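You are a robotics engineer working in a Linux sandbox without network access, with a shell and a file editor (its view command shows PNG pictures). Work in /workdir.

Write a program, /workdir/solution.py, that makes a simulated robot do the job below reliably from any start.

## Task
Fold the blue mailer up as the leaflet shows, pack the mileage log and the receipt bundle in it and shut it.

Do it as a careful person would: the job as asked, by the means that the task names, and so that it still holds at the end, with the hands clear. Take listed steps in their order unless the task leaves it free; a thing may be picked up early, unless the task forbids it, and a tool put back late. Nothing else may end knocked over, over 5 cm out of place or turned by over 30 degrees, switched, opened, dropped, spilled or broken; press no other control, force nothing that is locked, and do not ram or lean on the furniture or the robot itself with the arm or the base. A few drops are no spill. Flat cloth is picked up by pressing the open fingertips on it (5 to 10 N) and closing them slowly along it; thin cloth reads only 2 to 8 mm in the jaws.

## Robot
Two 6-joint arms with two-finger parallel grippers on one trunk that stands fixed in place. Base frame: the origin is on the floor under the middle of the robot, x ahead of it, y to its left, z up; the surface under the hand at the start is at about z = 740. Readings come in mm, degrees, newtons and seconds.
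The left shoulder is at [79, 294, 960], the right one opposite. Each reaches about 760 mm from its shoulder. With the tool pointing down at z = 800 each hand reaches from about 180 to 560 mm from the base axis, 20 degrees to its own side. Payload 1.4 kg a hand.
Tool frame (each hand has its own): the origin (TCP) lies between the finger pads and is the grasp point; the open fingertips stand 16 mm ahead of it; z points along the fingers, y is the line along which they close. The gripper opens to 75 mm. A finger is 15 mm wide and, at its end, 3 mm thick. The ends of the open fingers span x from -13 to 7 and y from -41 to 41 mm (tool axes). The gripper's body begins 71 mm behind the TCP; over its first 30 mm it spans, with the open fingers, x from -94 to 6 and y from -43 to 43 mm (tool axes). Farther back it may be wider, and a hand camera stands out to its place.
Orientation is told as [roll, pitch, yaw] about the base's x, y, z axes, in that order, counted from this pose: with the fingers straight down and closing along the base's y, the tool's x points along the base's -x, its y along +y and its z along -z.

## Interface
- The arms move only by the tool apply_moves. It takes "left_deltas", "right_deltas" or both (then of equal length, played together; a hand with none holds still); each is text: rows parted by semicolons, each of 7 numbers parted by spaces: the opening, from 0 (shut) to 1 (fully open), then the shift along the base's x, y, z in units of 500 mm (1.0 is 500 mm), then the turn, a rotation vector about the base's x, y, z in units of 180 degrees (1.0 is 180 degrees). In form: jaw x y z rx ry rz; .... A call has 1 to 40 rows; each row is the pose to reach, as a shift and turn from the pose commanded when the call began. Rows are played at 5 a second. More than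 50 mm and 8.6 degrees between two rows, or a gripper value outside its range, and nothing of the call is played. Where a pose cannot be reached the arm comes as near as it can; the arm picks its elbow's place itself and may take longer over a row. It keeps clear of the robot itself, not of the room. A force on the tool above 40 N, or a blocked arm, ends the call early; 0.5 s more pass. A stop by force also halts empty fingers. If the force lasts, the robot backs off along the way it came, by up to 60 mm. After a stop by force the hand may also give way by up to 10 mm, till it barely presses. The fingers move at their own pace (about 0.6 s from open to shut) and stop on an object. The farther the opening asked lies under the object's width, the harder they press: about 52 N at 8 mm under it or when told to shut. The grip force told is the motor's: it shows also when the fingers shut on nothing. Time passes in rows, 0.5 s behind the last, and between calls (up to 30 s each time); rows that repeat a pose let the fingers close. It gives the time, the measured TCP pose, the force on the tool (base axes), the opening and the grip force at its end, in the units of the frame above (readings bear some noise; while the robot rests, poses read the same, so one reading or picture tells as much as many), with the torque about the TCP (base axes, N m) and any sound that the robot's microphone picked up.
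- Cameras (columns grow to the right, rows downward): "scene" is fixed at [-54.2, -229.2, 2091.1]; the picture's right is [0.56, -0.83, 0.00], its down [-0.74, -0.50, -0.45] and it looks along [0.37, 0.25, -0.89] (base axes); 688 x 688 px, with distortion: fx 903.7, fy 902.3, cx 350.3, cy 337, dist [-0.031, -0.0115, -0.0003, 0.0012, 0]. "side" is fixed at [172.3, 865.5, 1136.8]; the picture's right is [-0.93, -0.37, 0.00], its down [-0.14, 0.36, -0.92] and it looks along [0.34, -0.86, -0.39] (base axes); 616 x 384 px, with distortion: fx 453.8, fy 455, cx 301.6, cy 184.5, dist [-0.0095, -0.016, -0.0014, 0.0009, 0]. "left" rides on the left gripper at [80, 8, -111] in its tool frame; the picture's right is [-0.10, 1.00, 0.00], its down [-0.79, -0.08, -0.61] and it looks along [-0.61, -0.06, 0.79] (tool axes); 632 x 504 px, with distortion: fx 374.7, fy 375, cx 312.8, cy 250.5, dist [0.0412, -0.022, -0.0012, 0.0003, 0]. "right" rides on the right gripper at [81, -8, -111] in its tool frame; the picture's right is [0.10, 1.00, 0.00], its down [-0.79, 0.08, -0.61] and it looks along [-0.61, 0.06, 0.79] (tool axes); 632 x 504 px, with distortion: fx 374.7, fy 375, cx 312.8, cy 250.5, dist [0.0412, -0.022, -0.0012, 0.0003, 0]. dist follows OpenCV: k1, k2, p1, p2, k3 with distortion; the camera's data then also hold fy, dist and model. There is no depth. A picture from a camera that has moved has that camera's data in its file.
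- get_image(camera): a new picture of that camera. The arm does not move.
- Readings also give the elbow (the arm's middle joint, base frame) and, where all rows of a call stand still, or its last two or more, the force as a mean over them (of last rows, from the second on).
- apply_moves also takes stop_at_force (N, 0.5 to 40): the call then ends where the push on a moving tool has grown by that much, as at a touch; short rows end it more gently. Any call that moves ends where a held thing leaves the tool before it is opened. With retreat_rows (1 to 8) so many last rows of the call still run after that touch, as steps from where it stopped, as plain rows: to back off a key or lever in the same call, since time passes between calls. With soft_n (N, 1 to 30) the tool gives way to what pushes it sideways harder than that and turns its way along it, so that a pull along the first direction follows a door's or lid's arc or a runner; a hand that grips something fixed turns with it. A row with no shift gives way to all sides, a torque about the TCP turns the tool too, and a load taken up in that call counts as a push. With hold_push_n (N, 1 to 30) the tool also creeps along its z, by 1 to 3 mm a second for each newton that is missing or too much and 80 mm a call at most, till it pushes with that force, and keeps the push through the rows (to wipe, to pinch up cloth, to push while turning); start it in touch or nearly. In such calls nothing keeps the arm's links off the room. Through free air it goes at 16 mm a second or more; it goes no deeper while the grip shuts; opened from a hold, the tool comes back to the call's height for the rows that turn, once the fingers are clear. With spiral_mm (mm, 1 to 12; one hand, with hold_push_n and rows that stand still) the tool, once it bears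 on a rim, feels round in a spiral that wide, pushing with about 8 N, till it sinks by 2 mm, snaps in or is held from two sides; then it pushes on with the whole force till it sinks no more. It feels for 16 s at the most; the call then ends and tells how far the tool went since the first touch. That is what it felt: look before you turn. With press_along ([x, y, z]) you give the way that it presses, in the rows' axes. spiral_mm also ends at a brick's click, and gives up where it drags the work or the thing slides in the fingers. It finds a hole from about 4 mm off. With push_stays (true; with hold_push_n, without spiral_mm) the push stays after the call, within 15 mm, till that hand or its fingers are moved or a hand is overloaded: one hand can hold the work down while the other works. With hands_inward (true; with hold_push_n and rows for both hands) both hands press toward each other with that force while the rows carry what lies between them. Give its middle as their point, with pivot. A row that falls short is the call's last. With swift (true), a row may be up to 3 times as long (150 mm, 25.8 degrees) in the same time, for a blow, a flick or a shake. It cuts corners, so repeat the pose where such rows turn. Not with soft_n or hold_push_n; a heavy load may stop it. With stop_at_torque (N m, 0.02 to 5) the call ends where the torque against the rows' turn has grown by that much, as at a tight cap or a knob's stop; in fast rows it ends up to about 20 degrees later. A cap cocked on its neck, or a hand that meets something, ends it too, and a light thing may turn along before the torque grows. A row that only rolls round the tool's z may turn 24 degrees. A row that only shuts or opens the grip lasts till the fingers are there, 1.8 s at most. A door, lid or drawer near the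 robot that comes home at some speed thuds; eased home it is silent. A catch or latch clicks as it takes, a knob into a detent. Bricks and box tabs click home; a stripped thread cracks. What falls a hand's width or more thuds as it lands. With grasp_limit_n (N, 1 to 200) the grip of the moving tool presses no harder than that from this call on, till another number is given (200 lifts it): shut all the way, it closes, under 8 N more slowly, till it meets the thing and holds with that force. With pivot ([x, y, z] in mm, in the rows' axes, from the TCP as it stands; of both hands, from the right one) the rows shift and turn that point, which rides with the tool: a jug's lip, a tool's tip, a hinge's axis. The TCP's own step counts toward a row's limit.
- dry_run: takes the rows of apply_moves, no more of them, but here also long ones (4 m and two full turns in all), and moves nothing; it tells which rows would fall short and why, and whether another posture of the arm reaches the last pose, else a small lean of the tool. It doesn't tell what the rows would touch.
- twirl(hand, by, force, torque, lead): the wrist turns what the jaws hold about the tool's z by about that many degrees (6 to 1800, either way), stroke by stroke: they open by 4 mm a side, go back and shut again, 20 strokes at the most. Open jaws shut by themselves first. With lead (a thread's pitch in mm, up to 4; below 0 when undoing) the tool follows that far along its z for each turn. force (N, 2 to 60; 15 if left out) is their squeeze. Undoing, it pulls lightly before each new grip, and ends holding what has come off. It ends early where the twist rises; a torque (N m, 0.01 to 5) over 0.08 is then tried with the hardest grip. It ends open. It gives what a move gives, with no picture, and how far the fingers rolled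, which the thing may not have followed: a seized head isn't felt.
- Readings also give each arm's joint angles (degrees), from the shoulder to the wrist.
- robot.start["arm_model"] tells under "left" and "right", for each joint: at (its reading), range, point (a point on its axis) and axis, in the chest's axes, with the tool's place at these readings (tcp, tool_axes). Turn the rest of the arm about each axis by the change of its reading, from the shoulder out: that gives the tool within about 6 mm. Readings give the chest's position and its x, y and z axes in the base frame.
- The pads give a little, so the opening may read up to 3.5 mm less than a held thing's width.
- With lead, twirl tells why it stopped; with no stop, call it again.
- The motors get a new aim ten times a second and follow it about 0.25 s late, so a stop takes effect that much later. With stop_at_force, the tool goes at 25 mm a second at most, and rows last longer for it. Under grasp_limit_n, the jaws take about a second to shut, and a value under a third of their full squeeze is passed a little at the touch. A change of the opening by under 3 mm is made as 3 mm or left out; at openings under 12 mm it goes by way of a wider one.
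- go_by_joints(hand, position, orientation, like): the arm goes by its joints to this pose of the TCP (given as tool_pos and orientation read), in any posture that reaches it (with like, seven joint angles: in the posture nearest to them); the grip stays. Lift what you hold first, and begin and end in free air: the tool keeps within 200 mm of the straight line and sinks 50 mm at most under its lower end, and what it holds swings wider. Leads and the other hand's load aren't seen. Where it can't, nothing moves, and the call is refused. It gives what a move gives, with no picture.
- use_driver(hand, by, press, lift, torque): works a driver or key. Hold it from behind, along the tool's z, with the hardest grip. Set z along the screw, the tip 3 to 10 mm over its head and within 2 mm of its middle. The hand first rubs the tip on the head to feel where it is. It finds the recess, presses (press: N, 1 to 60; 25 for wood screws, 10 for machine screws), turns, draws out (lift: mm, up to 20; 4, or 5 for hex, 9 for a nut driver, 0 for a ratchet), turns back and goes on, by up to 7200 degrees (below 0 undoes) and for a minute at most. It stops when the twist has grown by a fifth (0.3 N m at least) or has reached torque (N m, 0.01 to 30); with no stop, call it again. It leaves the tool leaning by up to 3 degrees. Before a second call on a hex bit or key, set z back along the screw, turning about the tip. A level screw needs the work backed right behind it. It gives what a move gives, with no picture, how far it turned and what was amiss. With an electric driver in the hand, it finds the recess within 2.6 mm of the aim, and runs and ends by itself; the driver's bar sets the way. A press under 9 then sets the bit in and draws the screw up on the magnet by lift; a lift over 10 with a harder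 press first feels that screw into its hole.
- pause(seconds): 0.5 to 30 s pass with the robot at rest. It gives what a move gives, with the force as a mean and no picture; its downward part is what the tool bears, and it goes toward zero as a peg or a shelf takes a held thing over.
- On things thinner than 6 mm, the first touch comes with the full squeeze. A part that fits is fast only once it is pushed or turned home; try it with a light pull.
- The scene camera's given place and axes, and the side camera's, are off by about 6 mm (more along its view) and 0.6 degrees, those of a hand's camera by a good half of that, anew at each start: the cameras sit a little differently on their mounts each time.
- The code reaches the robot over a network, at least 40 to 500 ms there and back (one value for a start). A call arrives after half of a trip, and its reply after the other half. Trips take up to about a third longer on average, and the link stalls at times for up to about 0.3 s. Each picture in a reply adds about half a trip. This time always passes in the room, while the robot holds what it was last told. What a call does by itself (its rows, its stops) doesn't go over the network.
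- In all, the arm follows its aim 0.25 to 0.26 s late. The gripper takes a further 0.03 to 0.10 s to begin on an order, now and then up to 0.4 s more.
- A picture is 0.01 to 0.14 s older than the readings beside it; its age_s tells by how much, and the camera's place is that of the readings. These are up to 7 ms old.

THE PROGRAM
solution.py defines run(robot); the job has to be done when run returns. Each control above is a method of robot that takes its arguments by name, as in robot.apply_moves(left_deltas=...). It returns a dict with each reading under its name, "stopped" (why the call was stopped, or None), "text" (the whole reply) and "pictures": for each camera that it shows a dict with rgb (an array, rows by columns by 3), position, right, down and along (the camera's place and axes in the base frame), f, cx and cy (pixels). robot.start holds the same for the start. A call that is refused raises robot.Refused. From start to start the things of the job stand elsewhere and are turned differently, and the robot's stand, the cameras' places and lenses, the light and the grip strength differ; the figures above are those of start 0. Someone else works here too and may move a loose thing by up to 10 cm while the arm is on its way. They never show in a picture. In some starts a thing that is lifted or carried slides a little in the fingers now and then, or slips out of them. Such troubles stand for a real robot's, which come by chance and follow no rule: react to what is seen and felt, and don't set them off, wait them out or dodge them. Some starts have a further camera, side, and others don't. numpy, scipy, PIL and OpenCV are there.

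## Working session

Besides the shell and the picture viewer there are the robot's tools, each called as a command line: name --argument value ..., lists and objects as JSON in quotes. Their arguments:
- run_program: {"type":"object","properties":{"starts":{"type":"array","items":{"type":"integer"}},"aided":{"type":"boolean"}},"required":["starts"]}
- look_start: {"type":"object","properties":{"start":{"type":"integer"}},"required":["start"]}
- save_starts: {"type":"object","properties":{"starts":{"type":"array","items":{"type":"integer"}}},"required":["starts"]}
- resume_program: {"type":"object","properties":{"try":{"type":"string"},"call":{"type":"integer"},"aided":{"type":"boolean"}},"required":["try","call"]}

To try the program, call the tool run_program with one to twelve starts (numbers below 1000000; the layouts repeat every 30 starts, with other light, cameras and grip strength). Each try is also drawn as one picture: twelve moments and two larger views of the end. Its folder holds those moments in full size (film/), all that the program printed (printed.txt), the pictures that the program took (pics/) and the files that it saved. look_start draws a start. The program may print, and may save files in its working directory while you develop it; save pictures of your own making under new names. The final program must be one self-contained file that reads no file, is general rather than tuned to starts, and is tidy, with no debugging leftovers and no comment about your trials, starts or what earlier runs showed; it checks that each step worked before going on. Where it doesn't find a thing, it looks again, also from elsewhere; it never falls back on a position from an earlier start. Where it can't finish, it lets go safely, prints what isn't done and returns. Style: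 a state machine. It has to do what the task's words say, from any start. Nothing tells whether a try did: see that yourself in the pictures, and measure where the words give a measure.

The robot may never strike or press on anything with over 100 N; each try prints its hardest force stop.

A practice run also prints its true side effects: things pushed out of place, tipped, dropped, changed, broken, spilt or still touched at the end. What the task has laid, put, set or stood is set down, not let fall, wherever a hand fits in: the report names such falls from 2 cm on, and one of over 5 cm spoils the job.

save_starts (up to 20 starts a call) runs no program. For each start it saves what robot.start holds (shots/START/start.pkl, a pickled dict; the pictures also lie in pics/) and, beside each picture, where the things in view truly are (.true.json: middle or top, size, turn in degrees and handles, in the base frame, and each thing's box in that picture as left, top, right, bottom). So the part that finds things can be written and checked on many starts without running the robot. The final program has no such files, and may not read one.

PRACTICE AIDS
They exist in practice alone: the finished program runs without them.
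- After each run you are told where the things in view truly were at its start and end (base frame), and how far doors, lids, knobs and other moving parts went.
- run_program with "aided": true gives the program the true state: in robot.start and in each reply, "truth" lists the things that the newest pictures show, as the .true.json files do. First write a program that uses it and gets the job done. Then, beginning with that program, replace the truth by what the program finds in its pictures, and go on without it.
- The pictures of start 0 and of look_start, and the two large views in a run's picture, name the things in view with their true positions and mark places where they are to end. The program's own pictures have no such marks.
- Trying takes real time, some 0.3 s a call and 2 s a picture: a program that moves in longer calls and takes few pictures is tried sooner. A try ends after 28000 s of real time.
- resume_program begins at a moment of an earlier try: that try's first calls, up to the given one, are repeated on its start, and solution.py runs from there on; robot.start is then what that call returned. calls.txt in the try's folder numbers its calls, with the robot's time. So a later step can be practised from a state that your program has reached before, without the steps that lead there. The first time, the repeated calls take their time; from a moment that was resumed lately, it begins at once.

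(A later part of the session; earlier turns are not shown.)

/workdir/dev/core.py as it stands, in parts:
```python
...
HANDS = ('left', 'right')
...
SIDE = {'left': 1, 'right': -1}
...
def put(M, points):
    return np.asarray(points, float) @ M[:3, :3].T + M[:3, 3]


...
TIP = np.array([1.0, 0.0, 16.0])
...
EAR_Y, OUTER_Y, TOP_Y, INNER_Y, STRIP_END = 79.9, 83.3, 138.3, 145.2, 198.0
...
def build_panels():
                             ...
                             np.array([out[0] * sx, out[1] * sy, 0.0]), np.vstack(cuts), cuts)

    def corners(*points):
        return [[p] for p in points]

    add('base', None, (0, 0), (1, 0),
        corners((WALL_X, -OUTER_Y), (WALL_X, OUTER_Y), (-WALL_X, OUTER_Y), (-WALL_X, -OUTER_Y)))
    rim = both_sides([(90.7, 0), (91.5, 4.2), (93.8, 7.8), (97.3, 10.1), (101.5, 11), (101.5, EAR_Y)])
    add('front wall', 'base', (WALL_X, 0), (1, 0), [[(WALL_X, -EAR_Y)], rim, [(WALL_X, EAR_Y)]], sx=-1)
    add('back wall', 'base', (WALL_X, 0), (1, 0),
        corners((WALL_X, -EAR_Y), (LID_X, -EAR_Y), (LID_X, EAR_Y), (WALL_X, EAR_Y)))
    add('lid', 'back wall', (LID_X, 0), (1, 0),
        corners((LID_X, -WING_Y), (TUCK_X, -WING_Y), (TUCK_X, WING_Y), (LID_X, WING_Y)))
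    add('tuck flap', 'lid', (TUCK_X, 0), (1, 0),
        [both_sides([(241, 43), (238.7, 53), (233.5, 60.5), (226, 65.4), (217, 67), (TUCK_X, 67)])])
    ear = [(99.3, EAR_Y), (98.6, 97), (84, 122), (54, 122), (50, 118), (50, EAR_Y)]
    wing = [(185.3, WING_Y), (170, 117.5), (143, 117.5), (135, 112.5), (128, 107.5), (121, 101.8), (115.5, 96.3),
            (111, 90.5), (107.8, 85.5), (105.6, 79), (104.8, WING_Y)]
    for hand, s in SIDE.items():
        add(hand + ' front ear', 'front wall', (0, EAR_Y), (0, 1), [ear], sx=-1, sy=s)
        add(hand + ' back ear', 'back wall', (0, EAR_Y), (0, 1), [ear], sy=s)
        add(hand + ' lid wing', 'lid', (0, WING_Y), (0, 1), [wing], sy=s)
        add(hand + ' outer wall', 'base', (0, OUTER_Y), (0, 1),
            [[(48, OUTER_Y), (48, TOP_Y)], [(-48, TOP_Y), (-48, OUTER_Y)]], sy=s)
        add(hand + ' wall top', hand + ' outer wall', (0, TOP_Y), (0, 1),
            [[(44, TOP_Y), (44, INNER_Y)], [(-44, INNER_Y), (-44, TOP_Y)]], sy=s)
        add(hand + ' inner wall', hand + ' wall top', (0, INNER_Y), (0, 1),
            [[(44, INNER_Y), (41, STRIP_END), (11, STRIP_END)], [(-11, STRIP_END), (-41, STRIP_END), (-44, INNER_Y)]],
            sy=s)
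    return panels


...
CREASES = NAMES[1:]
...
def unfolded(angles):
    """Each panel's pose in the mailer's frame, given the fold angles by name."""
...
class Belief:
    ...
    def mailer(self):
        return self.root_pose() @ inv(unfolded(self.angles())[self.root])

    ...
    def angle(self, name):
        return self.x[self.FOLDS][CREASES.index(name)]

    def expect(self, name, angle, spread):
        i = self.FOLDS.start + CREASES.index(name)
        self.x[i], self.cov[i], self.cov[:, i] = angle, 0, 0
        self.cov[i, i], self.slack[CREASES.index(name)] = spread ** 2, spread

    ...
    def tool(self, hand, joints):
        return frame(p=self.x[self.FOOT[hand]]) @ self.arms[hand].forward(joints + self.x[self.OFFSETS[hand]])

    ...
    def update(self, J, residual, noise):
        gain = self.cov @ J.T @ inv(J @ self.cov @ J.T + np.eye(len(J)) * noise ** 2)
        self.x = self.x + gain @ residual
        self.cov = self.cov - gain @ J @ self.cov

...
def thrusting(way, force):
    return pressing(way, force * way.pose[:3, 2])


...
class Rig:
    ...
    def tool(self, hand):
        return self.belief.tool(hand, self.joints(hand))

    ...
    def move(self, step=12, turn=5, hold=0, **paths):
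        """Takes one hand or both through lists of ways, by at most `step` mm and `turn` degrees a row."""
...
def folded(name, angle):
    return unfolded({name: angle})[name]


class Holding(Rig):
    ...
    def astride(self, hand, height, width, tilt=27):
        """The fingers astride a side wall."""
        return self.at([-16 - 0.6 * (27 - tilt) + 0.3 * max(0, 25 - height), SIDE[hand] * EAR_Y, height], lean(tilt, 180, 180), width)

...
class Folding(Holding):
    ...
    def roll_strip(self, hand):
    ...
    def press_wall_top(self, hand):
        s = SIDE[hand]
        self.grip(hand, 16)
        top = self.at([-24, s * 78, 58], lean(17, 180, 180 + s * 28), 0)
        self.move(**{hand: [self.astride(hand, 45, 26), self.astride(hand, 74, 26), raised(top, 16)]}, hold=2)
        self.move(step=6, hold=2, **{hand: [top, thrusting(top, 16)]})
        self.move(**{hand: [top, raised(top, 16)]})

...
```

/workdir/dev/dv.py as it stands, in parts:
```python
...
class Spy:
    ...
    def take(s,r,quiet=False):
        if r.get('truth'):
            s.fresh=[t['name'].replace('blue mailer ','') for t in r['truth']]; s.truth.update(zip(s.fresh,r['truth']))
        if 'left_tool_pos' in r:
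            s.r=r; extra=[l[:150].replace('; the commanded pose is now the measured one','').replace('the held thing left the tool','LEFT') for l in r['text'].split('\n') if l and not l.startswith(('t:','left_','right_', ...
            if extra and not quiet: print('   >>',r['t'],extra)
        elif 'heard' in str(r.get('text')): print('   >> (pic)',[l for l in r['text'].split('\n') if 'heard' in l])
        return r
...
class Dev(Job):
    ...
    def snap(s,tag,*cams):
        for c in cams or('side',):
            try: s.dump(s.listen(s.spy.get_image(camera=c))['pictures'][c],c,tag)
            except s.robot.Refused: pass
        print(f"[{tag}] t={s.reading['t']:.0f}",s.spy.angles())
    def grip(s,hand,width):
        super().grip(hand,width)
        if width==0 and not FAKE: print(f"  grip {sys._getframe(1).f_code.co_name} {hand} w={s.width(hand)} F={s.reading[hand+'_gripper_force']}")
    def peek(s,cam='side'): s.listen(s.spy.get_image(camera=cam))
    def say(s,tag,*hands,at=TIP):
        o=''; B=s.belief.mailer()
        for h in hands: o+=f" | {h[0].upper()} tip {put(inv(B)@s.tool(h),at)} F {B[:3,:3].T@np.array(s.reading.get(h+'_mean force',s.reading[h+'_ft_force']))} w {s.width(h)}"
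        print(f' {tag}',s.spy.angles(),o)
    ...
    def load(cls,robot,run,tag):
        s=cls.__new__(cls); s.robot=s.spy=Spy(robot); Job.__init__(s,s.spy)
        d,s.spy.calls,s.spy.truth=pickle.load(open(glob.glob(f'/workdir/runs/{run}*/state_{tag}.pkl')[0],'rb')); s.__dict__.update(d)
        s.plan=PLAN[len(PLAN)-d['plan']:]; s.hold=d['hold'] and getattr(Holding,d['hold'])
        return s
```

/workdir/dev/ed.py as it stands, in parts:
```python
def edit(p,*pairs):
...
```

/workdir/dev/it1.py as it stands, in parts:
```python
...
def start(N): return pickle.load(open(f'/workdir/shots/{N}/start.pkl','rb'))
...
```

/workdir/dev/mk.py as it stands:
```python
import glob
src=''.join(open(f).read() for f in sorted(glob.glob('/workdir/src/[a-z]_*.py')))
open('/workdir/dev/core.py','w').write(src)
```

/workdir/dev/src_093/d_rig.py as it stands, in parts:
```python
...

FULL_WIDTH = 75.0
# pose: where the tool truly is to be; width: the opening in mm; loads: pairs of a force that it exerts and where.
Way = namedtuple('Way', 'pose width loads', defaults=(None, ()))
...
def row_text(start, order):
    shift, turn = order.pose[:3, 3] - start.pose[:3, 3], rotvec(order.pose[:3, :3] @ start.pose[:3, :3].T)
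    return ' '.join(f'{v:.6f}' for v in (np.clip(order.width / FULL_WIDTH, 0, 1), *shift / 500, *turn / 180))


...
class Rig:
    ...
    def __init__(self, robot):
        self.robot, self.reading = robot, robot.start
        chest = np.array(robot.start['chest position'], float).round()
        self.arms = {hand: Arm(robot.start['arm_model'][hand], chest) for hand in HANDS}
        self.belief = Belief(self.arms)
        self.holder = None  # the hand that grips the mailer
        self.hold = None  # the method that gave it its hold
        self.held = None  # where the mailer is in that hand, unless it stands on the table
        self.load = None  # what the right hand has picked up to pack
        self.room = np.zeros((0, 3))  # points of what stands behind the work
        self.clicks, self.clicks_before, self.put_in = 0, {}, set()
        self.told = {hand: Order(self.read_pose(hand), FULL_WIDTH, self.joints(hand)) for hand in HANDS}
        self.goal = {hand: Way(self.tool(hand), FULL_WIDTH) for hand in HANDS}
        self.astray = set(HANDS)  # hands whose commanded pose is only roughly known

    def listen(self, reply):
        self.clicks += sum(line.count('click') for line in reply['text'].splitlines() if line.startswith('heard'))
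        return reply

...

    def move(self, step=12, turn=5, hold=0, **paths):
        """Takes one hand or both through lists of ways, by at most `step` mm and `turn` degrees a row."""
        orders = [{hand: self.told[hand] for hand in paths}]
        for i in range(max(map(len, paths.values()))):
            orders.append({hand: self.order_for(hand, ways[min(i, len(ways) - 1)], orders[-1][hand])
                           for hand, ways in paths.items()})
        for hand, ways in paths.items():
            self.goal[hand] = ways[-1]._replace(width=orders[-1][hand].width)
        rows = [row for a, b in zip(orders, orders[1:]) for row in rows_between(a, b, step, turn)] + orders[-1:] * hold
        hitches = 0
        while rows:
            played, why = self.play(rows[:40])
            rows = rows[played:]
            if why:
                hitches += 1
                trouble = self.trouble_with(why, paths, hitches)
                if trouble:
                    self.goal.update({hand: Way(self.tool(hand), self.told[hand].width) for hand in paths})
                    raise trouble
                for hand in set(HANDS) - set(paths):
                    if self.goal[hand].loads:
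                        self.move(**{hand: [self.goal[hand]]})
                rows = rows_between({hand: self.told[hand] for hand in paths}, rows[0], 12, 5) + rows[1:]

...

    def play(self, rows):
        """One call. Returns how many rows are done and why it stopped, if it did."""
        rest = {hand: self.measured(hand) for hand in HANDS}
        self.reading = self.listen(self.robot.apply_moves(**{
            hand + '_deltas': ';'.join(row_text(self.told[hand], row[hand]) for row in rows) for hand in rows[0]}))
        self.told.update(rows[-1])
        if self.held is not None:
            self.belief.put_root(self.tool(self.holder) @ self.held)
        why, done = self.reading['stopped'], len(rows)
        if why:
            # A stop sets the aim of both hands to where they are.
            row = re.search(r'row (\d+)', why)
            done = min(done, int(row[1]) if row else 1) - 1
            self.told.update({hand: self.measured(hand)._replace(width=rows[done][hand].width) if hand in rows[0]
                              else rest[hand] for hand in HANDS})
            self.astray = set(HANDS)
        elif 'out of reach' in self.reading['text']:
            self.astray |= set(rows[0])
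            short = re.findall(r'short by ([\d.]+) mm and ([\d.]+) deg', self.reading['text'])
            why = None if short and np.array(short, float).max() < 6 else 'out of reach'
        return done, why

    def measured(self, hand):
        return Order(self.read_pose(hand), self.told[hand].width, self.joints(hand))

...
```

View /workdir/pics/v.png

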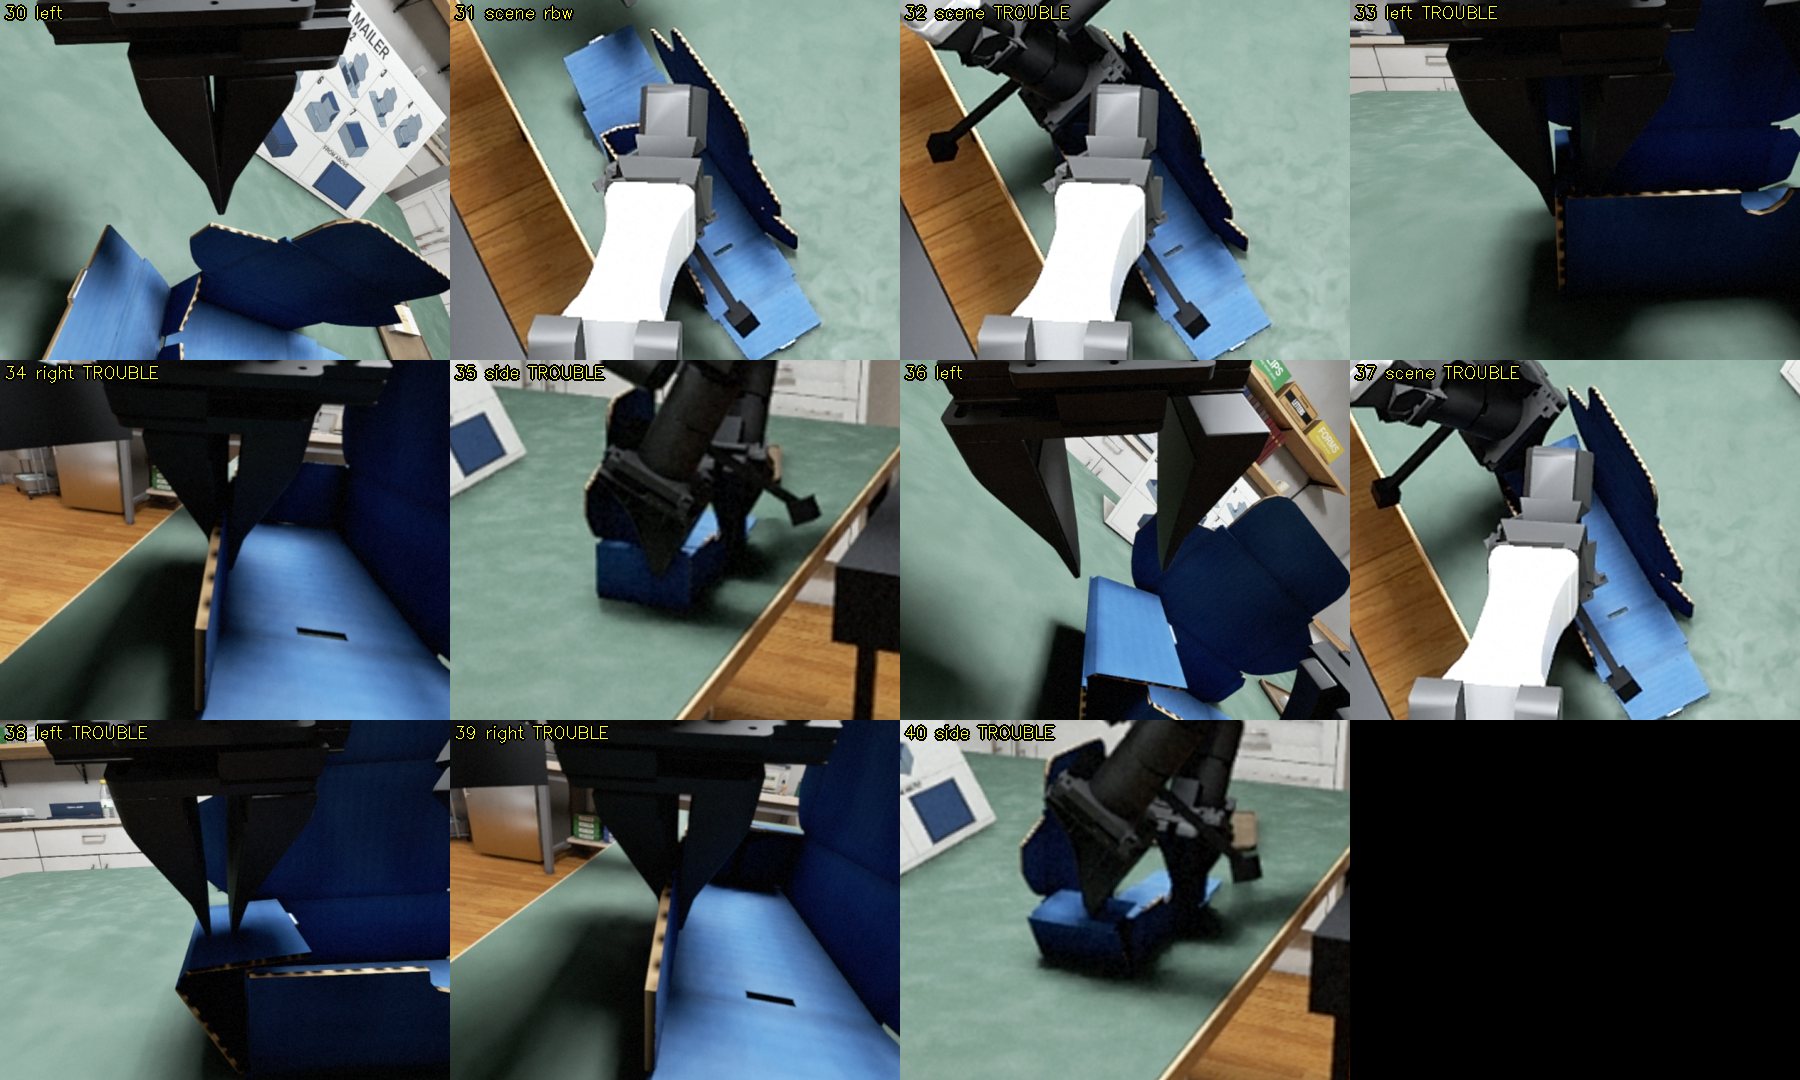

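```bash
cd /workdir; grep '^CP' runs/094_start3/log.txt runs/094_start20/log.txt | grep -v trouble | awk '{printf "%s=%s ",$2,$4}'; cat > dev/exp.py <<'E'
from dv import *
def tab(g,hand):
    T=g.spy.truth; a={n:T[n]['now'] for n in CREASES if n in T}; s=SIDE[hand]
    P=unfolded(a)[hand+' inner wall']; p=put(P,[0,s*(STRIP_END+3.5),1.5])
    f=lambda n:('%5.1f'%T[n]['now'] if n in T else '  ?  ')+(' ' if n in g.seen else '*')
    return 'fw %s bw %s fe %s be %s ow %s wt %s iw %s'%tuple(f(n) for n in('front wall','back wall',hand+' front ear',hand+' back ear',hand+' outer wall',hand+' wall top',hand+' inner wall'))+' tab y %.1f z %.1f'%(s*p[1],p[2])
def show(g,tag,hand):
    g.seen=set()
    for c in('left','right'):
        g.peek(c); g.seen|=set(g.spy.fresh)
    B=g.belief.mailer(); r=g.reading
    print(f'{tag:9}',tab(g,hand),'| tip',put(inv(B)@g.tool(hand),TIP),'F',B[:3,:3].T@np.array(r.get(hand+'_mean force',r[hand+'_ft_force'])),'w',g.width(hand),'G',r[hand+'_gripper_force'])
def run(robot):
    for run in('094_start3','094_start20'):
        g=Dev.load(robot,run,'pre_llock')
        if abs(g.reading['t']-robot.start['t'])<3: break
    hand='left'
    g.roll_strip(hand); show(g,'rolled',hand)
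    for width in (10.6, 10, 9.4, 8.6):
        g.move(**{hand: [g.goal[hand]._replace(width=15, loads=()), g.astride(hand, 36, 15)]})
        g.move(hold=2, **{hand: [g.astride(hand, 36, width)]}); show(g,f'sq {width}',hand)
        try:
            g.move(step=3, hold=1, **{hand: [thrusting(g.astride(hand, height, width), 8) for height in (33, 24)]}); show(g,'  mid',hand)
            g.move(step=3, hold=1, **{hand: [thrusting(g.astride(hand, height, width), 8) for height in (14,)]})
        except Trouble as e: print(e)
        show(g,'  low',hand)
        if g.clicks: break
    g.snap('end','left','right','side')
E
```

```text
search_bw=21 pre_bw=37 pre_fw=60 pre_lears=81 pre_lraise=95 pre_rbw=108 pre_llock=113 pre_llock_162=162 pre_llock_179=179 pre_llock_229=229 pre_llock_279=279 search_bw=21 pre_bw=38 pre_fw=63 pre_lears=84 pre_lraise=98 pre_rbw=111 pre_llock=116 pre_llock_132=132 pre_llock_149=149 pre_llock_199=199 pre_llock_249=249 
```

resume_program --try "094_start3" --call 113 --aided true

```text
start 3: the program ran to its end; ended at 355 s after 51 calls; force stops 0; side effects: records box front is still touched; records box left side is still touched; records box left inner is still touched; picture: runs/095_start3/film.png
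truly, at the start (base frame, mm): blue mailer middle [390.0, 187.0, 741.0], turned -76.0 degrees; mileage log middle [455.0, -292.0, 752.0], turned -152.0 degrees; blue mailer inside top [394.0, 188.0, 743.0], turned -76.0 degrees; receipt bundle middle [415.0, -201.0, 752.0], turned -161.0 degrees; blue mailer front wall middle [318.0, 169.0, 741.0], turned to 0.0 degrees (shut 90.0, open 0.0); blue mailer left front ear middle [295.0, 266.0, 741.0], turned to -0.0 degrees (shut 90.0, open 0.0); blue mailer left outer wall middle [363.0, 295.0, 741.0], turned to -0.0 degrees (shut 90.0, open 0.0); blue mailer right front ear middle [344.0, 72.0, 741.0], turned to -0.0 degrees (shut 90.0, open 0.0); blue mailer back wall middle [462.0, 205.0, 741.0], turned to -0.0 degrees (shut 90.0, open 0.0); blue mailer right outer wall middle [417.0, 79.0, 741.0], turned to -0.0 degrees (shut 90.0, open 0.0); blue mailer left wall top middle [356.0, 324.0, 741.0], turned to -0.0 degrees (shut 90.0, open 0.0); blue mailer left back ear middle [436.0, 301.0, 741.0], turned to 0.0 degrees (shut 90.0, open 0.0); blue mailer right wall top middle [424.0, 49.0, 741.0], turned to -0.0 degrees (shut 90.0, open 0.0); blue mailer right back ear middle [484.0, 108.0, 741.0], turned to 0.0 degrees (shut 90.0, open 0.0); blue mailer left inner wall middle [348.0, 354.0, 741.0], turned to -0.0 degrees (shut 90.0, open 0.0); blue mailer right inner wall middle [432.0, 20.0, 741.0], turned to -0.0 degrees (shut 90.0, open 0.0)
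truly, at the end (base frame, mm): blue mailer middle [367.0, 239.0, 741.0], turned -86.0 degrees; mileage log middle [455.0, -292.0, 752.0], turned -152.0 degrees; blue mailer inside top [371.0, 239.0, 743.0], turned -86.0 degrees; receipt bundle middle [415.0, -201.0, 752.0], turned -161.0 degrees; blue mailer left front ear middle [336.0, 317.0, 767.0], turned to 89.8 degrees (shut 90.0, open 0.0); blue mailer left outer wall middle [361.0, 322.0, 769.0], turned to 90.4 degrees (shut 90.0, open 0.0); blue mailer left inner wall middle [362.0, 316.0, 773.0], turned to 114.9 degrees (shut 90.0, open 0.0); blue mailer left wall top middle [362.0, 319.0, 798.0], turned to 64.9 degrees (shut 90.0, open 0.0); blue mailer left back ear middle [389.0, 321.0, 768.0], turned to 89.8 degrees (shut 90.0, open 0.0); blue mailer right front ear middle [328.0, 136.0, 767.0], turned to -0.0 degrees (shut 90.0, open 0.0); blue mailer front wall middle [321.0, 236.0, 769.0], turned to 91.5 degrees (shut 90.0, open 0.0); blue mailer right outer wall middle [375.0, 128.0, 742.0], turned to 0.5 degrees (shut 90.0, open 0.0); blue mailer left lid wing middle [410.0, 334.0, 841.0], turned to 0.6 degrees (shut 90.0, open 0.0); blue mailer back wall middle [415.0, 242.0, 769.0], turned to 87.6 degrees (shut 90.0, open 0.0); blue mailer right wall top middle [377.0, 97.0, 742.0], turned to -0.0 degrees (shut 90.0, open 0.0); blue mailer right back ear middle [430.0, 145.0, 767.0], turned to -25.7 degrees (shut 90.0, open 0.0)
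truly, parts that move: blue mailer front wall turns from 90 (shut) to 0 (open) degrees: 0 at the start, 0 to 105.1 on the way, 91.5 at the end; blue mailer left front ear turns from 90 (shut) to 0 (open) degrees: -0 at the start, -0 to 158.4 on the way, 89.8 at the end; blue mailer left outer wall turns from 90 (shut) to 0 (open) degrees: -0 at the start, -3.3 to 90.4 on the way, 90.4 at the end; blue mailer right front ear turns from 90 (shut) to 0 (open) degrees: -0 at the start, -0 to -0 on the way, -0 at the end; blue mailer back wall turns from 90 (shut) to 0 (open) degrees: -0 at the start, -0.6 to 152.7 on the way, 87.6 at the end; blue mailer right outer wall turns from 90 (shut) to 0 (open) degrees: -0 at the start, -0.3 to 0.5 on the way, 0.5 at the end; blue mailer left wall top turns from 90 (shut) to 0 (open) degrees: -0 at the start, -0.2 to 73.8 on the way, 64.9 at the end; blue mailer left back ear turns from 90 (shut) to 0 (open) degrees: 0 at the start, -51.2 to 152.2 on the way, 89.8 at the end
```

resume_program --try "094_start20" --call 116 --aided true

```text
start 20: the program ran to its end; ended at 328 s after 41 calls; force stops 0; side effects: records box front is still touched; records box left side is still touched; records box left inner is still touched; picture: runs/096_start20/film.png
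truly, at the start (base frame, mm): blue mailer middle [389.0, 226.0, 741.0], turned -56.0 degrees; mileage log middle [447.0, -178.0, 752.0], turned 111.0 degrees; blue mailer inside top [392.0, 228.0, 743.0], turned -56.0 degrees; receipt bundle middle [543.0, -149.0, 752.0], turned 102.0 degrees; blue mailer front wall middle [328.0, 184.0, 741.0], turned to 0.0 degrees (shut 90.0, open 0.0); blue mailer left front ear middle [272.0, 268.0, 741.0], turned to -0.0 degrees (shut 90.0, open 0.0); blue mailer left outer wall middle [326.0, 318.0, 741.0], turned to -0.0 degrees (shut 90.0, open 0.0); blue mailer left wall top middle [309.0, 343.0, 741.0], turned to -0.0 degrees (shut 90.0, open 0.0); blue mailer back wall middle [450.0, 268.0, 741.0], turned to -0.0 degrees (shut 90.0, open 0.0); blue mailer left back ear middle [392.0, 349.0, 741.0], turned to 0.0 degrees (shut 90.0, open 0.0); blue mailer left inner wall middle [292.0, 368.0, 741.0], turned to -0.0 degrees (shut 90.0, open 0.0); blue mailer right front ear middle [385.0, 103.0, 741.0], turned to -0.0 degrees (shut 90.0, open 0.0); blue mailer right outer wall middle [451.0, 134.0, 741.0], turned to -0.0 degrees (shut 90.0, open 0.0); blue mailer right back ear middle [505.0, 184.0, 741.0], turned to 0.0 degrees (shut 90.0, open 0.0); blue mailer right wall top middle [469.0, 109.0, 741.0], turned to -0.0 degrees (shut 90.0, open 0.0); blue mailer left lid wing middle [458.0, 384.0, 741.0], turned to 0.0 degrees (shut 90.0, open 0.0)
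truly, at the end (base frame, mm): blue mailer middle [376.0, 236.0, 741.0], turned -86.0 degrees; mileage log middle [447.0, -178.0, 752.0], turned 111.0 degrees; blue mailer inside top [380.0, 236.0, 743.0], turned -86.0 degrees; receipt bundle middle [543.0, -149.0, 752.0], turned 102.0 degrees; blue mailer left front ear middle [344.0, 314.0, 768.0], turned to 89.4 degrees (shut 90.0, open 0.0); blue mailer left inner wall middle [371.0, 313.0, 771.0], turned to 97.1 degrees (shut 90.0, open 0.0); blue mailer left outer wall middle [371.0, 319.0, 769.0], turned to 89.6 degrees (shut 90.0, open 0.0); blue mailer left wall top middle [371.0, 316.0, 797.0], turned to 83.3 degrees (shut 90.0, open 0.0); blue mailer left back ear middle [398.0, 318.0, 768.0], turned to 89.4 degrees (shut 90.0, open 0.0); blue mailer right front ear middle [335.0, 133.0, 767.0], turned to -0.0 degrees (shut 90.0, open 0.0); blue mailer front wall middle [329.0, 233.0, 769.0], turned to 88.7 degrees (shut 90.0, open 0.0); blue mailer right outer wall middle [383.0, 125.0, 742.0], turned to 0.9 degrees (shut 90.0, open 0.0); blue mailer left lid wing middle [418.0, 331.0, 841.0], turned to 0.5 degrees (shut 90.0, open 0.0); blue mailer back wall middle [423.0, 239.0, 769.0], turned to 88.7 degrees (shut 90.0, open 0.0); blue mailer right wall top middle [385.0, 95.0, 742.0], turned to -0.0 degrees (shut 90.0, open 0.0); blue mailer right back ear middle [437.0, 142.0, 767.0], turned to -23.0 degrees (shut 90.0, open 0.0)
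truly, parts that move: blue mailer front wall turns from 90 (shut) to 0 (open) degrees: 0 at the start, 0 to 104.6 on the way, 88.7 at the end; blue mailer left front ear turns from 90 (shut) to 0 (open) degrees: -0 at the start, -0 to 156.3 on the way, 89.4 at the end; blue mailer left outer wall turns from 90 (shut) to 0 (open) degrees: -0 at the start, -1.2 to 90.5 on the way, 89.6 at the end; blue mailer left wall top turns from 90 (shut) to 0 (open) degrees: -0 at the start, -1.8 to 99.2 on the way, 83.3 at the end; blue mailer back wall turns from 90 (shut) to 0 (open) degrees: -0 at the start, -0.2 to 155.2 on the way, 88.7 at the end; blue mailer left back ear turns from 90 (shut) to 0 (open) degrees: 0 at the start, -59.5 to 152.6 on the way, 89.4 at the end; blue mailer left inner wall turns from 90 (shut) to 0 (open) degrees: -0 at the start, -0 to 109.2 on the way, 97.1 at the end; blue mailer right front ear turns from 90 (shut) to 0 (open) degrees: -0 at the start, -0 to -0 on the way, -0 at the end
```

```bash
cd /workdir; cat runs/095*/log.txt runs/096*/log.txt | cut -c1-200
```

```text
rolled    fw  91.5  bw  90.3  fe  90.2  be  89.2  ow  88.0  wt  73.1  iw  83.4  tab y 54.5 z 7.9 | tip [-15.7  76.3  32.6] F [ 3.3  0.5 -3.2] w 23.5 G 1.3
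   >> 312.6 ['stopped in row 2 (left hand): LEFT']
sq 10.6   fw  91.4  bw  90.3  fe  90.0  be  89.5  ow  90.1  wt  68.9  iw 109.1  tab y 74.9 z 2.7 | tip [-15.7  79.8  33.6] F [ 0.3  0.1 -1.8] w 10.1 G 1.8
  mid     fw  91.4  bw  90.2  fe  89.5  be  89.4  ow  89.9  wt  69.3  iw 109.6  tab y 75.8 z 2.7 | tip [-8.5 79.8 25. ] F [1.5 0.2 1.2] w 10.1 G 0.9
  low     fw  91.4  bw  89.4  fe  89.5  be  89.5  ow  90.0  wt  69.1  iw 110.2  tab y 76.2 z 2.7 | tip [-3.7 79.8 15.8] F [-2.1 -0.4  0.4] w 10.0 G 1.2
sq 10     fw  91.6  bw  88.5  fe  89.7  be  89.7  ow  90.3  wt  63.6  iw 116.1  tab y 76.8 z 3.2 | tip [-18.   80.6  32.9] F [-0.2  0.  -2.6] w 9.1 G 3.3
  mid     fw  91.6  bw  88.5  fe  89.8  be  89.8  ow  90.4  wt  64.9  iw 114.9  tab y 76.8 z 3.1 | tip [-12.2  79.8  25.2] F [-1.7  1.   4.3] w 9.2 G 3.2
  low     fw  91.6  bw  88.5  fe  89.7  be  89.8  ow  90.3  wt  65.2  iw 114.6  tab y 76.8 z 3.1 | tip [-7.  80.1 16.6] F [-1.6  0.9  4.4] w 9.2 G 3.7
sq 9.4    fw  91.6  bw  88.0  fe  89.7  be  89.7  ow  90.3  wt  63.4  iw 116.3  tab y 76.8 z 3.3 | tip [-18.5  79.9  32.6] F [ 1.7  0.5 -2.8] w 9.1 G 1.3
  mid     fw  91.5  bw  88.0  fe  89.7  be  89.7  ow  90.2  wt  65.4  iw 114.5  tab y 76.9 z 3.1 | tip [-11.7  79.9  25. ] F [-2.1  0.9  3.6] w 9.2 G 2.8
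  low     fw  91.5  bw  88.0  fe  89.6  be  89.6  ow  90.2  wt  66.4  iw 113.5  tab y 76.9 z 2.9 | tip [-6.2 80.3 15.9] F [-2.   0.5  3.6] w 9.4 G 2.8
sq 8.6    fw  91.6  bw  87.6  fe  89.9  be  90.0  ow  90.4  wt  64.0  iw 115.7  tab y 76.8 z 3.2 | tip [-19.   80.2  33.9] F [ 0.1  0.2 -0.9] w 9.1 G 5.1
  mid     fw  91.5  bw  87.6  fe  89.8  be  89.8  ow  90.4  wt  64.9  iw 114.9  tab y 76.8 z 3.1 | tip [-13.7  80.   26.2] F [-2.9  0.3  6.3] w 9.1 G 5.1
  low     fw  91.5  bw  87.6  fe  89.8  be  89.8  ow  90.4  wt  64.9  iw 114.9  tab y 76.8 z 3.1 | tip [-8.5 80.2 16.7] F [-3.   0.4  5.5] w 9.1 G 5.6
[end] t=353 box [367, 239, 741] 4 tilt 0 fw=92 bw=88 lfe=90 lbe=90 low=90 lwt=65 liw=115 rbe=-26
rolled    fw  88.6  bw  90.7  fe  89.7  be  89.7  ow  90.3  wt  98.9  iw  53.5  tab y 50.4 z 5.4 | tip [-15.6  75.2  33.5] F [ 0.5 -2.2 -1.7] w 23.0 G 1.1
sq 10.6   fw  88.7  bw  90.7  fe  89.5  be  89.5  ow  90.0  wt  83.5  iw  81.2  tab y 61.6 z 3.0 | tip [-16.1  76.6  33.7] F [ 0.3  1.7 -1.7] w 15.6 G 53.7
  mid     fw  88.6  bw  90.7  fe  89.5  be  89.4  ow  89.8  wt  81.1  iw  85.2  tab y 63.2 z 2.9 | tip [-15.6  76.7  32.4] F [-6.6  2.1 16.9] w 15.1 G 32.2
  low     fw  88.4  bw  90.7  fe  89.5  be  89.4  ow  89.8  wt  81.1  iw  85.3  tab y 63.2 z 2.9 | tip [-17.   76.9  28.9] F [-16.4   3.6  30.1] w 14.9 G 32.3
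   >> 309.6 ['stopped in row 1 (left hand): LEFT']
sq 10     fw  88.9  bw  88.6  fe  89.4  be  89.4  ow  89.8  wt  70.3  iw 108.2  tab y 75.3 z 2.6 | tip [-18.1  80.8  34.1] F [ 0.6  0.1 -2.1] w 10.1 G 1.0
  mid     fw  88.6  bw  88.6  fe  89.4  be  89.4  ow  89.8  wt  70.3  iw 108.2  tab y 75.3 z 2.6 | tip [-11.5  80.5  26.3] F [-0.7  0.3  2.7] w 10.1 G 1.5
  low     fw  88.6  bw  88.6  fe  89.4  be  89.4  ow  89.8  wt  70.3  iw 108.2  tab y 75.3 z 2.6 | tip [-7.4 80.3 16.3] F [-1.6  0.3  5. ] w 10.3 G 3.1
sq 9.4    fw  88.7  bw  88.6  fe  89.4  be  89.4  ow  89.9  wt  70.7  iw 109.2  tab y 76.7 z 2.5 | tip [-19.   80.4  34.5] F [-0.4  0.2 -1.9] w 9.4 G 4.3
   >> 324.1 ['heard: click']
  mid     fw  88.6  bw  88.7  fe  89.4  be  89.4  ow  89.6  wt  81.8  iw  98.6  tab y 76.9 z 1.2 | tip [-15.   80.3  26.1] F [-2.   0.2  6.1] w 9.6 G 4.6
  low     fw  88.7  bw  88.7  fe  89.4  be  89.4  ow  89.6  wt  83.3  iw  97.1  tab y 76.8 z 1.1 | tip [-9.8 80.7 17.3] F [-2.9  0.5  6.3] w 9.4 G 4.5
[end] t=326 box [376, 236, 741] 4 tilt 0 fw=89 bw=89 lfe=89 lbe=89 low=90 lwt=83 liw=97 rbe=-23
```

```bash
cd /workdir; for d in runs/086* runs/09[1-4]*; do echo -n "$(basename $d): "; grep -B1 '^\[rbw\]' $d/log.txt | head -1 | sed -E 's/.*tilt 0 (fw=[0-9]+ bw=[0-9]+).*TRUE.*tilt ([0-9]+) (fw=[0-9]+ bw=[0-9]+)?.*/\1 | tilt \2 \3/' | tr '\n' ' '; awk '/^\[rbw\]/{t=substr($2,3)} /^\[rraise\]/{t=substr($2,3)} /heard: click/{printf " click+%d",$2-t}' $d/log.txt; echo; done; grep -h '^  grip' runs/094*/log.txt | awk '{k=$2" "$3; a[k]=a[k]" "substr($4,3)} END{for(k in a) print k":"a[k]}'
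```

```text
086_start0:  click+296 click+465
086_start10: 
086_start13:  click+292 click+456
086_start21: 
086_start27:  click+313 click+483
086_start7:  click+306 click+462
091_start10: fw=88 bw=91 | tilt 0 fw=88 bw=90  click+35 click+73
091_start13: fw=89 bw=90 | tilt 0 fw=90 bw=90  click+38 click+46
091_start21: fw=88 bw=95 | tilt 4 fw=92 bw=93 
091_start27: fw=89 bw=90 | tilt 0 fw=89 bw=90  click+36 click+39
092_start12: fw=89 bw=91 | tilt 0 fw=89 bw=90  click+40 click+76
092_start13: fw=89 bw=91 | tilt 0 fw=90 bw=90  click+40 click+39
092_start21: fw=89 bw=91 | tilt 0 fw=89 bw=90  click+39 click+47
092_start23: fw=89 bw=91 | tilt 0 fw=89 bw=91  click+36 click+40
093_start23: 
094_start1: fw=89 bw=92 | tilt 0 fw=89 bw=91  click+22 click+42
094_start2: fw=89 bw=90 | tilt 0 fw=89 bw=89  click+35 click+37
094_start20: fw=89 bw=91 | tilt 1 fw=88 bw=91 
094_start3: fw=91 bw=91 | tilt 0 fw=92 bw=90 
094_start4: fw=88 bw=91 | tilt 0 fw=89 bw=91  click+35 click+37
094_start8: fw=87 bw=91 | tilt 0 fw=87 bw=90  click+33 click+48
pinch_front right: 2.1 2.0 2.0
hold_left_wall left: 8.7 8.7 8.8 8.8
pinch_lid left: 2.2 2.0 2.2
fold_front_wall left: 2.4 2.5 2.4 2.5 2.2 2.4
raise_strip right: 2.5 2.5 2.5 2.4
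fold_front_wall right: 2.2 2.2 2.2 2.2 2.0 2.2
press_down left: 8.7 8.8 8.7 8.7 8.8 8.8 8.8 8.8
pinch_base right: 2.2 2.2 2.2 2.2 2.0 2.2
raise_strip left: 2.4 2.5 2.4 2.5 2.2 2.4
```

```bash
cd /workdir/dev; cat ed.py; grep -n "def apply_moves" -A12 fake.py | head -40; cat > /tmp/e1.py <<'E'
from ed import edit
edit('d_rig.py',
("FULL_WIDTH = 75.0\n","FULL_WIDTH, FULL_SQUEEZE = 75.0, 200\n"),
("        self.astray = set(HANDS)  # hands whose commanded pose is only roughly known\n","        self.astray = set(HANDS)  # hands whose commanded pose is only roughly known\n        self.squeeze = dict.fromkeys(HANDS, FULL_SQUEEZE)  # newtons to which each grip is limited\n"),
("def move(self, step=12, turn=5, hold=0, **paths):","def move(self, step=12, turn=5, hold=0, squeeze=FULL_SQUEEZE, **paths):"),
("self.play(rows[:40])","self.play(rows[:40], squeeze)"),
(("    def play(self, rows):","        self.told.update(rows[-1])\n"),
'''    def play(self, rows, squeeze):
        """One call. Returns how many rows are done and why it stopped, if it did."""
        rest = {hand: self.measured(hand) for hand in HANDS}
        call = {hand + '_deltas': ';'.join(row_text(self.told[hand], row[hand]) for row in rows) for hand in rows[0]}
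        if any(self.squeeze[hand] != squeeze for hand in rows[0]):
            call['grasp_limit_n'] = squeeze
        self.reading = self.listen(self.robot.apply_moves(**call))
        self.squeeze.update(dict.fromkeys(rows[0], squeeze))
'''))
E
python3 /tmp/e1.py 2>&1 || PYTHONPATH=. python3 /tmp/e1.py; python3 mk.py; grep -n "def play" -A14 ../src/d_rig.py
```

```text
def edit(p,*pairs):
    p='/workdir/src/'+p; s=open(p).read()
    for a,b in pairs:
        if isinstance(a,tuple):
            assert s.count(a[0])==1,(p,a,s.count(a[0])); i=s.index(a[0]); j=s.index(a[1],i) if a[1] else len(s); s=s[:i]+b+s[j:]
        else:
            assert s.count(a)==1,(p,a,s.count(a)); s=s.replace(a,b)
    open(p,'w').write(s)
Traceback (most recent call last):
  File "/tmp/e1.py", line 1, in <module>
    from ed import edit
ModuleNotFoundError: No module named 'ed'
172:    def play(self, rows, squeeze):
173-        """One call. Returns how many rows are done and why it stopped, if it did."""
174-        rest = {hand: self.measured(hand) for hand in HANDS}
175-        call = {hand + '_deltas': ';'.join(row_text(self.told[hand], row[hand]) for row in rows) for hand in rows[0]}
176-        if any(self.squeeze[hand] != squeeze for hand in rows[0]):
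177-            call['grasp_limit_n'] = squeeze
178-        self.reading = self.listen(self.robot.apply_moves(**call))
179-        self.squeeze.update(dict.fromkeys(rows[0], squeeze))
180-        self.told.update(rows[-1])
181-        if self.held is not None:
182-            self.belief.put_root(self.tool(self.holder) @ self.held)
183-        why, done = self.reading['stopped'], len(rows)
184-        if why:
185-            # A stop sets the aim of both hands to where they are.
186-            row = re.search(r'row (\d+)', why)
```

```bash
cd /workdir; cat > dev/pr.py <<'E'
from dv import *
def tab(g,hand):
    T=g.spy.truth; a={n:T[n]['now'] for n in CREASES if n in T}; s=SIDE[hand]
    P=unfolded(a)[hand+' inner wall']; p=put(P,[0,s*(STRIP_END+3.5),1.5])
    f=lambda n:('%5.1f'%T[n]['now'] if n in T else '  ?  ')+(' ' if n in g.seen else '*')
    return 'fw %s bw %s ow %s wt %s iw %s'%tuple(f(n) for n in('front wall','back wall',hand+' outer wall',hand+' wall top',hand+' inner wall'))+' tab y %.1f z %.1f'%(s*p[1],p[2])
def show(g,tag,hand):
    g.seen=set()
    for c in('left','right'):
        g.peek(c); g.seen|=set(g.spy.fresh)
    B=g.belief.mailer(); r=g.reading
    print(f'{tag:9}',tab(g,hand),'| tip',put(inv(B)@g.tool(hand),TIP),'F',B[:3,:3].T@np.array(r.get(hand+'_mean force',r[hand+'_ft_force'])),'w',g.width(hand),'G',r[hand+'_gripper_force'])
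def load(robot,*names):
    """finds the saved state whose time fits the resumed moment"""
    best=None
    for f in sorted(sum((glob.glob(f'/workdir/runs/{n}*/state_*.pkl') for n in names),[])):
        d=pickle.load(open(f,'rb'))[0]
        e=abs(d['reading']['t']-robot.start['t'])+sum(norm(np.subtract(d['reading'][h+'_tool_pos'],robot.start.get(h+'_tool_pos',d['reading'][h+'_tool_pos']))) for h in HANDS)
        if best is None or e<best[0]: best=(e,f)
    run,tag=best[1].split('/')[-2],best[1].split('state_')[1][:-4]; print('loaded',run,tag,round(best[0],1))
    return Dev.load(robot,run,tag)
E
cat > dev/exp.py <<'E'
from pr import *
def lean_front_wall(self, angle):
    mailer = self.belief.mailer()
    turn = mailer @ folded('front wall', angle - self.belief.angle('front wall')) @ inv(mailer)
    self.move(hold=1,right=[self.goal['right']._replace(pose=turn @ self.goal['right'].pose)])
    self.belief.expect('front wall', angle, 1.5)
def run(robot):
    g=load(robot,'094_start3','094_start20')
    hand='left'
    show(g,'start',hand)
    if g.belief.angle('front wall')>89.5: lean_front_wall(g,87); show(g,'leaned',hand)
    g.roll_strip(hand); show(g,'rolled',hand)
    for force in (7,10,13):
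        for _ in range(3):
            g.move(**{hand: [g.goal[hand]._replace(width=max(16,g.told[hand].width), loads=()), g.astride(hand, 30, max(16,g.told[hand].width))]})
            g.move(step=2,hold=2, squeeze=20, **{hand: [g.astride(hand, 38, 0)]}); show(g,f'sq',hand)
            if g.width(hand)<11.5: break
        g.move(hold=2, squeeze=force, **{hand: [g.astride(hand, 36, 0)]}); show(g,f'lim {force}',hand)
        try:
            g.move(step=3, hold=1,squeeze=force, **{hand: [thrusting(g.astride(hand, height, 0), force+2) for height in (33, 24)]}); show(g,'  mid',hand)
            g.move(step=3, hold=1,squeeze=force, **{hand: [thrusting(g.astride(hand, height, 0), force+2) for height in (14,)]})
        except Trouble as e: print(e)
        show(g,'  low',hand)
        if g.clicks: break
    g.press_wall_top(hand); show(g,'pressed',hand)
E
```

```text
(no output)
```

resume_program --try "094_start3" --call 113 --aided true

```text
start 3: the program ran to its end; ended at 340 s after 34 calls; force stops 0; side effects: records box front is still touched; picture: runs/097_start3/film.png
truly, at the start (base frame, mm): blue mailer middle [390.0, 187.0, 741.0], turned -76.0 degrees; mileage log middle [455.0, -292.0, 752.0], turned -152.0 degrees; blue mailer inside top [394.0, 188.0, 743.0], turned -76.0 degrees; receipt bundle middle [415.0, -201.0, 752.0], turned -161.0 degrees; blue mailer front wall middle [318.0, 169.0, 741.0], turned to 0.0 degrees (shut 90.0, open 0.0); blue mailer left front ear middle [295.0, 266.0, 741.0], turned to -0.0 degrees (shut 90.0, open 0.0); blue mailer left outer wall middle [363.0, 295.0, 741.0], turned to -0.0 degrees (shut 90.0, open 0.0); blue mailer right front ear middle [344.0, 72.0, 741.0], turned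 to -0.0 degrees (shut 90.0, open 0.0); blue mailer back wall middle [462.0, 205.0, 741.0], turned to -0.0 degrees (shut 90.0, open 0.0); blue mailer right outer wall middle [417.0, 79.0, 741.0], turned to -0.0 degrees (shut 90.0, open 0.0); blue mailer left wall top middle [356.0, 324.0, 741.0], turned to -0.0 degrees (shut 90.0, open 0.0); blue mailer left back ear middle [436.0, 301.0, 741.0], turned to 0.0 degrees (shut 90.0, open 0.0); blue mailer right wall top middle [424.0, 49.0, 741.0], turned to -0.0 degrees (shut 90.0, open 0.0); blue mailer right back ear middle [484.0, 108.0, 741.0], turned to 0.0 degrees (shut 90.0, open 0.0); blue mailer left inner wall middle [348.0, 354.0, 741.0], turned to -0.0 degrees (shut 90.0, open 0.0); blue mailer right inner wall middle [432.0, 20.0, 741.0], turned to -0.0 degrees (shut 90.0, open 0.0)
truly, at the end (base frame, mm): blue mailer middle [373.0, 238.0, 742.0], turned -87.0 degrees; mileage log middle [455.0, -292.0, 752.0], turned -152.0 degrees; blue mailer inside top [377.0, 238.0, 743.0], turned -87.0 degrees; receipt bundle middle [415.0, -201.0, 752.0], turned -161.0 degrees; blue mailer right front ear middle [331.0, 136.0, 767.0], turned to -0.0 degrees (shut 90.0, open 0.0); blue mailer left wall top middle [369.0, 318.0, 796.0], turned to 95.0 degrees (shut 90.0, open 0.0); blue mailer front wall middle [326.0, 235.0, 769.0], turned to 87.1 degrees (shut 90.0, open 0.0); blue mailer left front ear middle [341.0, 317.0, 768.0], turned to 89.4 degrees (shut 90.0, open 0.0); blue mailer left inner wall middle [369.0, 315.0, 769.0], turned to 85.4 degrees (shut 90.0, open 0.0); blue mailer left outer wall middle [369.0, 321.0, 769.0], turned to 89.5 degrees (shut 90.0, open 0.0); blue mailer right outer wall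 middle [379.0, 127.0, 742.0], turned to 0.8 degrees (shut 90.0, open 0.0); blue mailer left lid wing middle [414.0, 332.0, 841.0], turned to 0.6 degrees (shut 90.0, open 0.0); blue mailer left back ear middle [396.0, 319.0, 767.0], turned to 89.4 degrees (shut 90.0, open 0.0); blue mailer right wall top middle [381.0, 96.0, 742.0], turned to -0.0 degrees (shut 90.0, open 0.0); blue mailer back wall middle [420.0, 240.0, 769.0], turned to 90.0 degrees (shut 90.0, open 0.0); blue mailer right back ear middle [434.0, 143.0, 767.0], turned to -25.7 degrees (shut 90.0, open 0.0)
truly, parts that move: blue mailer front wall turns from 90 (shut) to 0 (open) degrees: 0 at the start, 0 to 91.6 on the way, 87.1 at the end; blue mailer left front ear turns from 90 (shut) to 0 (open) degrees: -0 at the start, -0 to 92.6 on the way, 89.4 at the end; blue mailer left outer wall turns from 90 (shut) to 0 (open) degrees: -0 at the start, -0 to 90.4 on the way, 89.5 at the end; blue mailer right front ear turns from 90 (shut) to 0 (open) degrees: -0 at the start, -0 to -0 on the way, -0 at the end; blue mailer back wall turns from 90 (shut) to 0 (open) degrees: -0 at the start, -0 to 90.4 on the way, 90 at the end; blue mailer right outer wall turns from 90 (shut) to 0 (open) degrees: -0 at the start, -0 to 1.1 on the way, 0.8 at the end; blue mailer left wall top turns from 90 (shut) to 0 (open) degrees: -0 at the start, -0 to 99.2 on the way, 95 at the end; blue mailer left back ear turns from 90 (shut) to 0 (open) degrees: 0 at the start, 0 to 90 on the way, 89.4 at the end
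```

resume_program --try "094_start20" --call 116 --aided true

```text
start 20: the program ran to its end; ended at 339 s after 48 calls; force stops 0; side effects: records box front is still touched; picture: runs/098_start20/film.png
truly, at the start (base frame, mm): blue mailer middle [389.0, 226.0, 741.0], turned -56.0 degrees; mileage log middle [447.0, -178.0, 752.0], turned 111.0 degrees; blue mailer inside top [392.0, 228.0, 743.0], turned -56.0 degrees; receipt bundle middle [543.0, -149.0, 752.0], turned 102.0 degrees; blue mailer front wall middle [328.0, 184.0, 741.0], turned to 0.0 degrees (shut 90.0, open 0.0); blue mailer left front ear middle [272.0, 268.0, 741.0], turned to -0.0 degrees (shut 90.0, open 0.0); blue mailer left outer wall middle [326.0, 318.0, 741.0], turned to -0.0 degrees (shut 90.0, open 0.0); blue mailer left wall top middle [309.0, 343.0, 741.0], turned to -0.0 degrees (shut 90.0, open 0.0); blue mailer back wall middle [450.0, 268.0, 741.0], turned to -0.0 degrees (shut 90.0, open 0.0); blue mailer left back ear middle [392.0, 349.0, 741.0], turned to 0.0 degrees (shut 90.0, open 0.0); blue mailer left inner wall middle [292.0, 368.0, 741.0], turned to -0.0 degrees (shut 90.0, open 0.0); blue mailer right front ear middle [385.0, 103.0, 741.0], turned to -0.0 degrees (shut 90.0, open 0.0); blue mailer right outer wall middle [451.0, 134.0, 741.0], turned to -0.0 degrees (shut 90.0, open 0.0); blue mailer right back ear middle [505.0, 184.0, 741.0], turned to 0.0 degrees (shut 90.0, open 0.0); blue mailer right wall top middle [469.0, 109.0, 741.0], turned to -0.0 degrees (shut 90.0, open 0.0); blue mailer left lid wing middle [458.0, 384.0, 741.0], turned to 0.0 degrees (shut 90.0, open 0.0)
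truly, at the end (base frame, mm): blue mailer middle [373.0, 238.0, 742.0], turned -86.0 degrees; mileage log middle [447.0, -178.0, 752.0], turned 111.0 degrees; blue mailer inside top [377.0, 238.0, 743.0], turned -86.0 degrees; receipt bundle middle [543.0, -149.0, 752.0], turned 102.0 degrees; blue mailer left wall top middle [368.0, 318.0, 796.0], turned to 95.0 degrees (shut 90.0, open 0.0); blue mailer right front ear middle [333.0, 135.0, 767.0], turned to -0.0 degrees (shut 90.0, open 0.0); blue mailer front wall middle [326.0, 235.0, 769.0], turned to 89.2 degrees (shut 90.0, open 0.0); blue mailer left front ear middle [341.0, 316.0, 768.0], turned to 89.4 degrees (shut 90.0, open 0.0); blue mailer left inner wall middle [368.0, 315.0, 769.0], turned to 85.4 degrees (shut 90.0, open 0.0); blue mailer left outer wall middle [367.0, 321.0, 769.0], turned to 89.5 degrees (shut 90.0, open 0.0); blue mailer left lid wing middle [417.0, 333.0, 841.0], turned to 0.2 degrees (shut 90.0, open 0.0); blue mailer left back ear middle [395.0, 320.0, 768.0], turned to 89.4 degrees (shut 90.0, open 0.0); blue mailer right outer wall middle [380.0, 127.0, 742.0], turned to 1.0 degrees (shut 90.0, open 0.0); blue mailer right wall top middle [382.0, 96.0, 742.0], turned to -0.0 degrees (shut 90.0, open 0.0); blue mailer back wall middle [420.0, 241.0, 769.0], turned to 88.6 degrees (shut 90.0, open 0.0); blue mailer lid middle [423.0, 241.0, 841.0], turned to -1.5 degrees (shut 90.0, open 0.0)
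truly, parts that move: blue mailer front wall turns from 90 (shut) to 0 (open) degrees: 0 at the start, 0 to 91.4 on the way, 89.2 at the end; blue mailer left front ear turns from 90 (shut) to 0 (open) degrees: -0 at the start, -0 to 91.6 on the way, 89.4 at the end; blue mailer left outer wall turns from 90 (shut) to 0 (open) degrees: -0 at the start, -0 to 90.5 on the way, 89.5 at the end; blue mailer left wall top turns from 90 (shut) to 0 (open) degrees: -0 at the start, -0 to 99.2 on the way, 95 at the end; blue mailer back wall turns from 90 (shut) to 0 (open) degrees: -0 at the start, -0 to 90.8 on the way, 88.6 at the end; blue mailer left back ear turns from 90 (shut) to 0 (open) degrees: 0 at the start, 0 to 90 on the way, 89.4 at the end; blue mailer left inner wall turns from 90 (shut) to 0 (open) degrees: -0 at the start, -0 to 110.5 on the way, 85.4 at the end; blue mailer right front ear turns from 90 (shut) to 0 (open) degrees: -0 at the start, -0 to -0 on the way, -0 at the end
```

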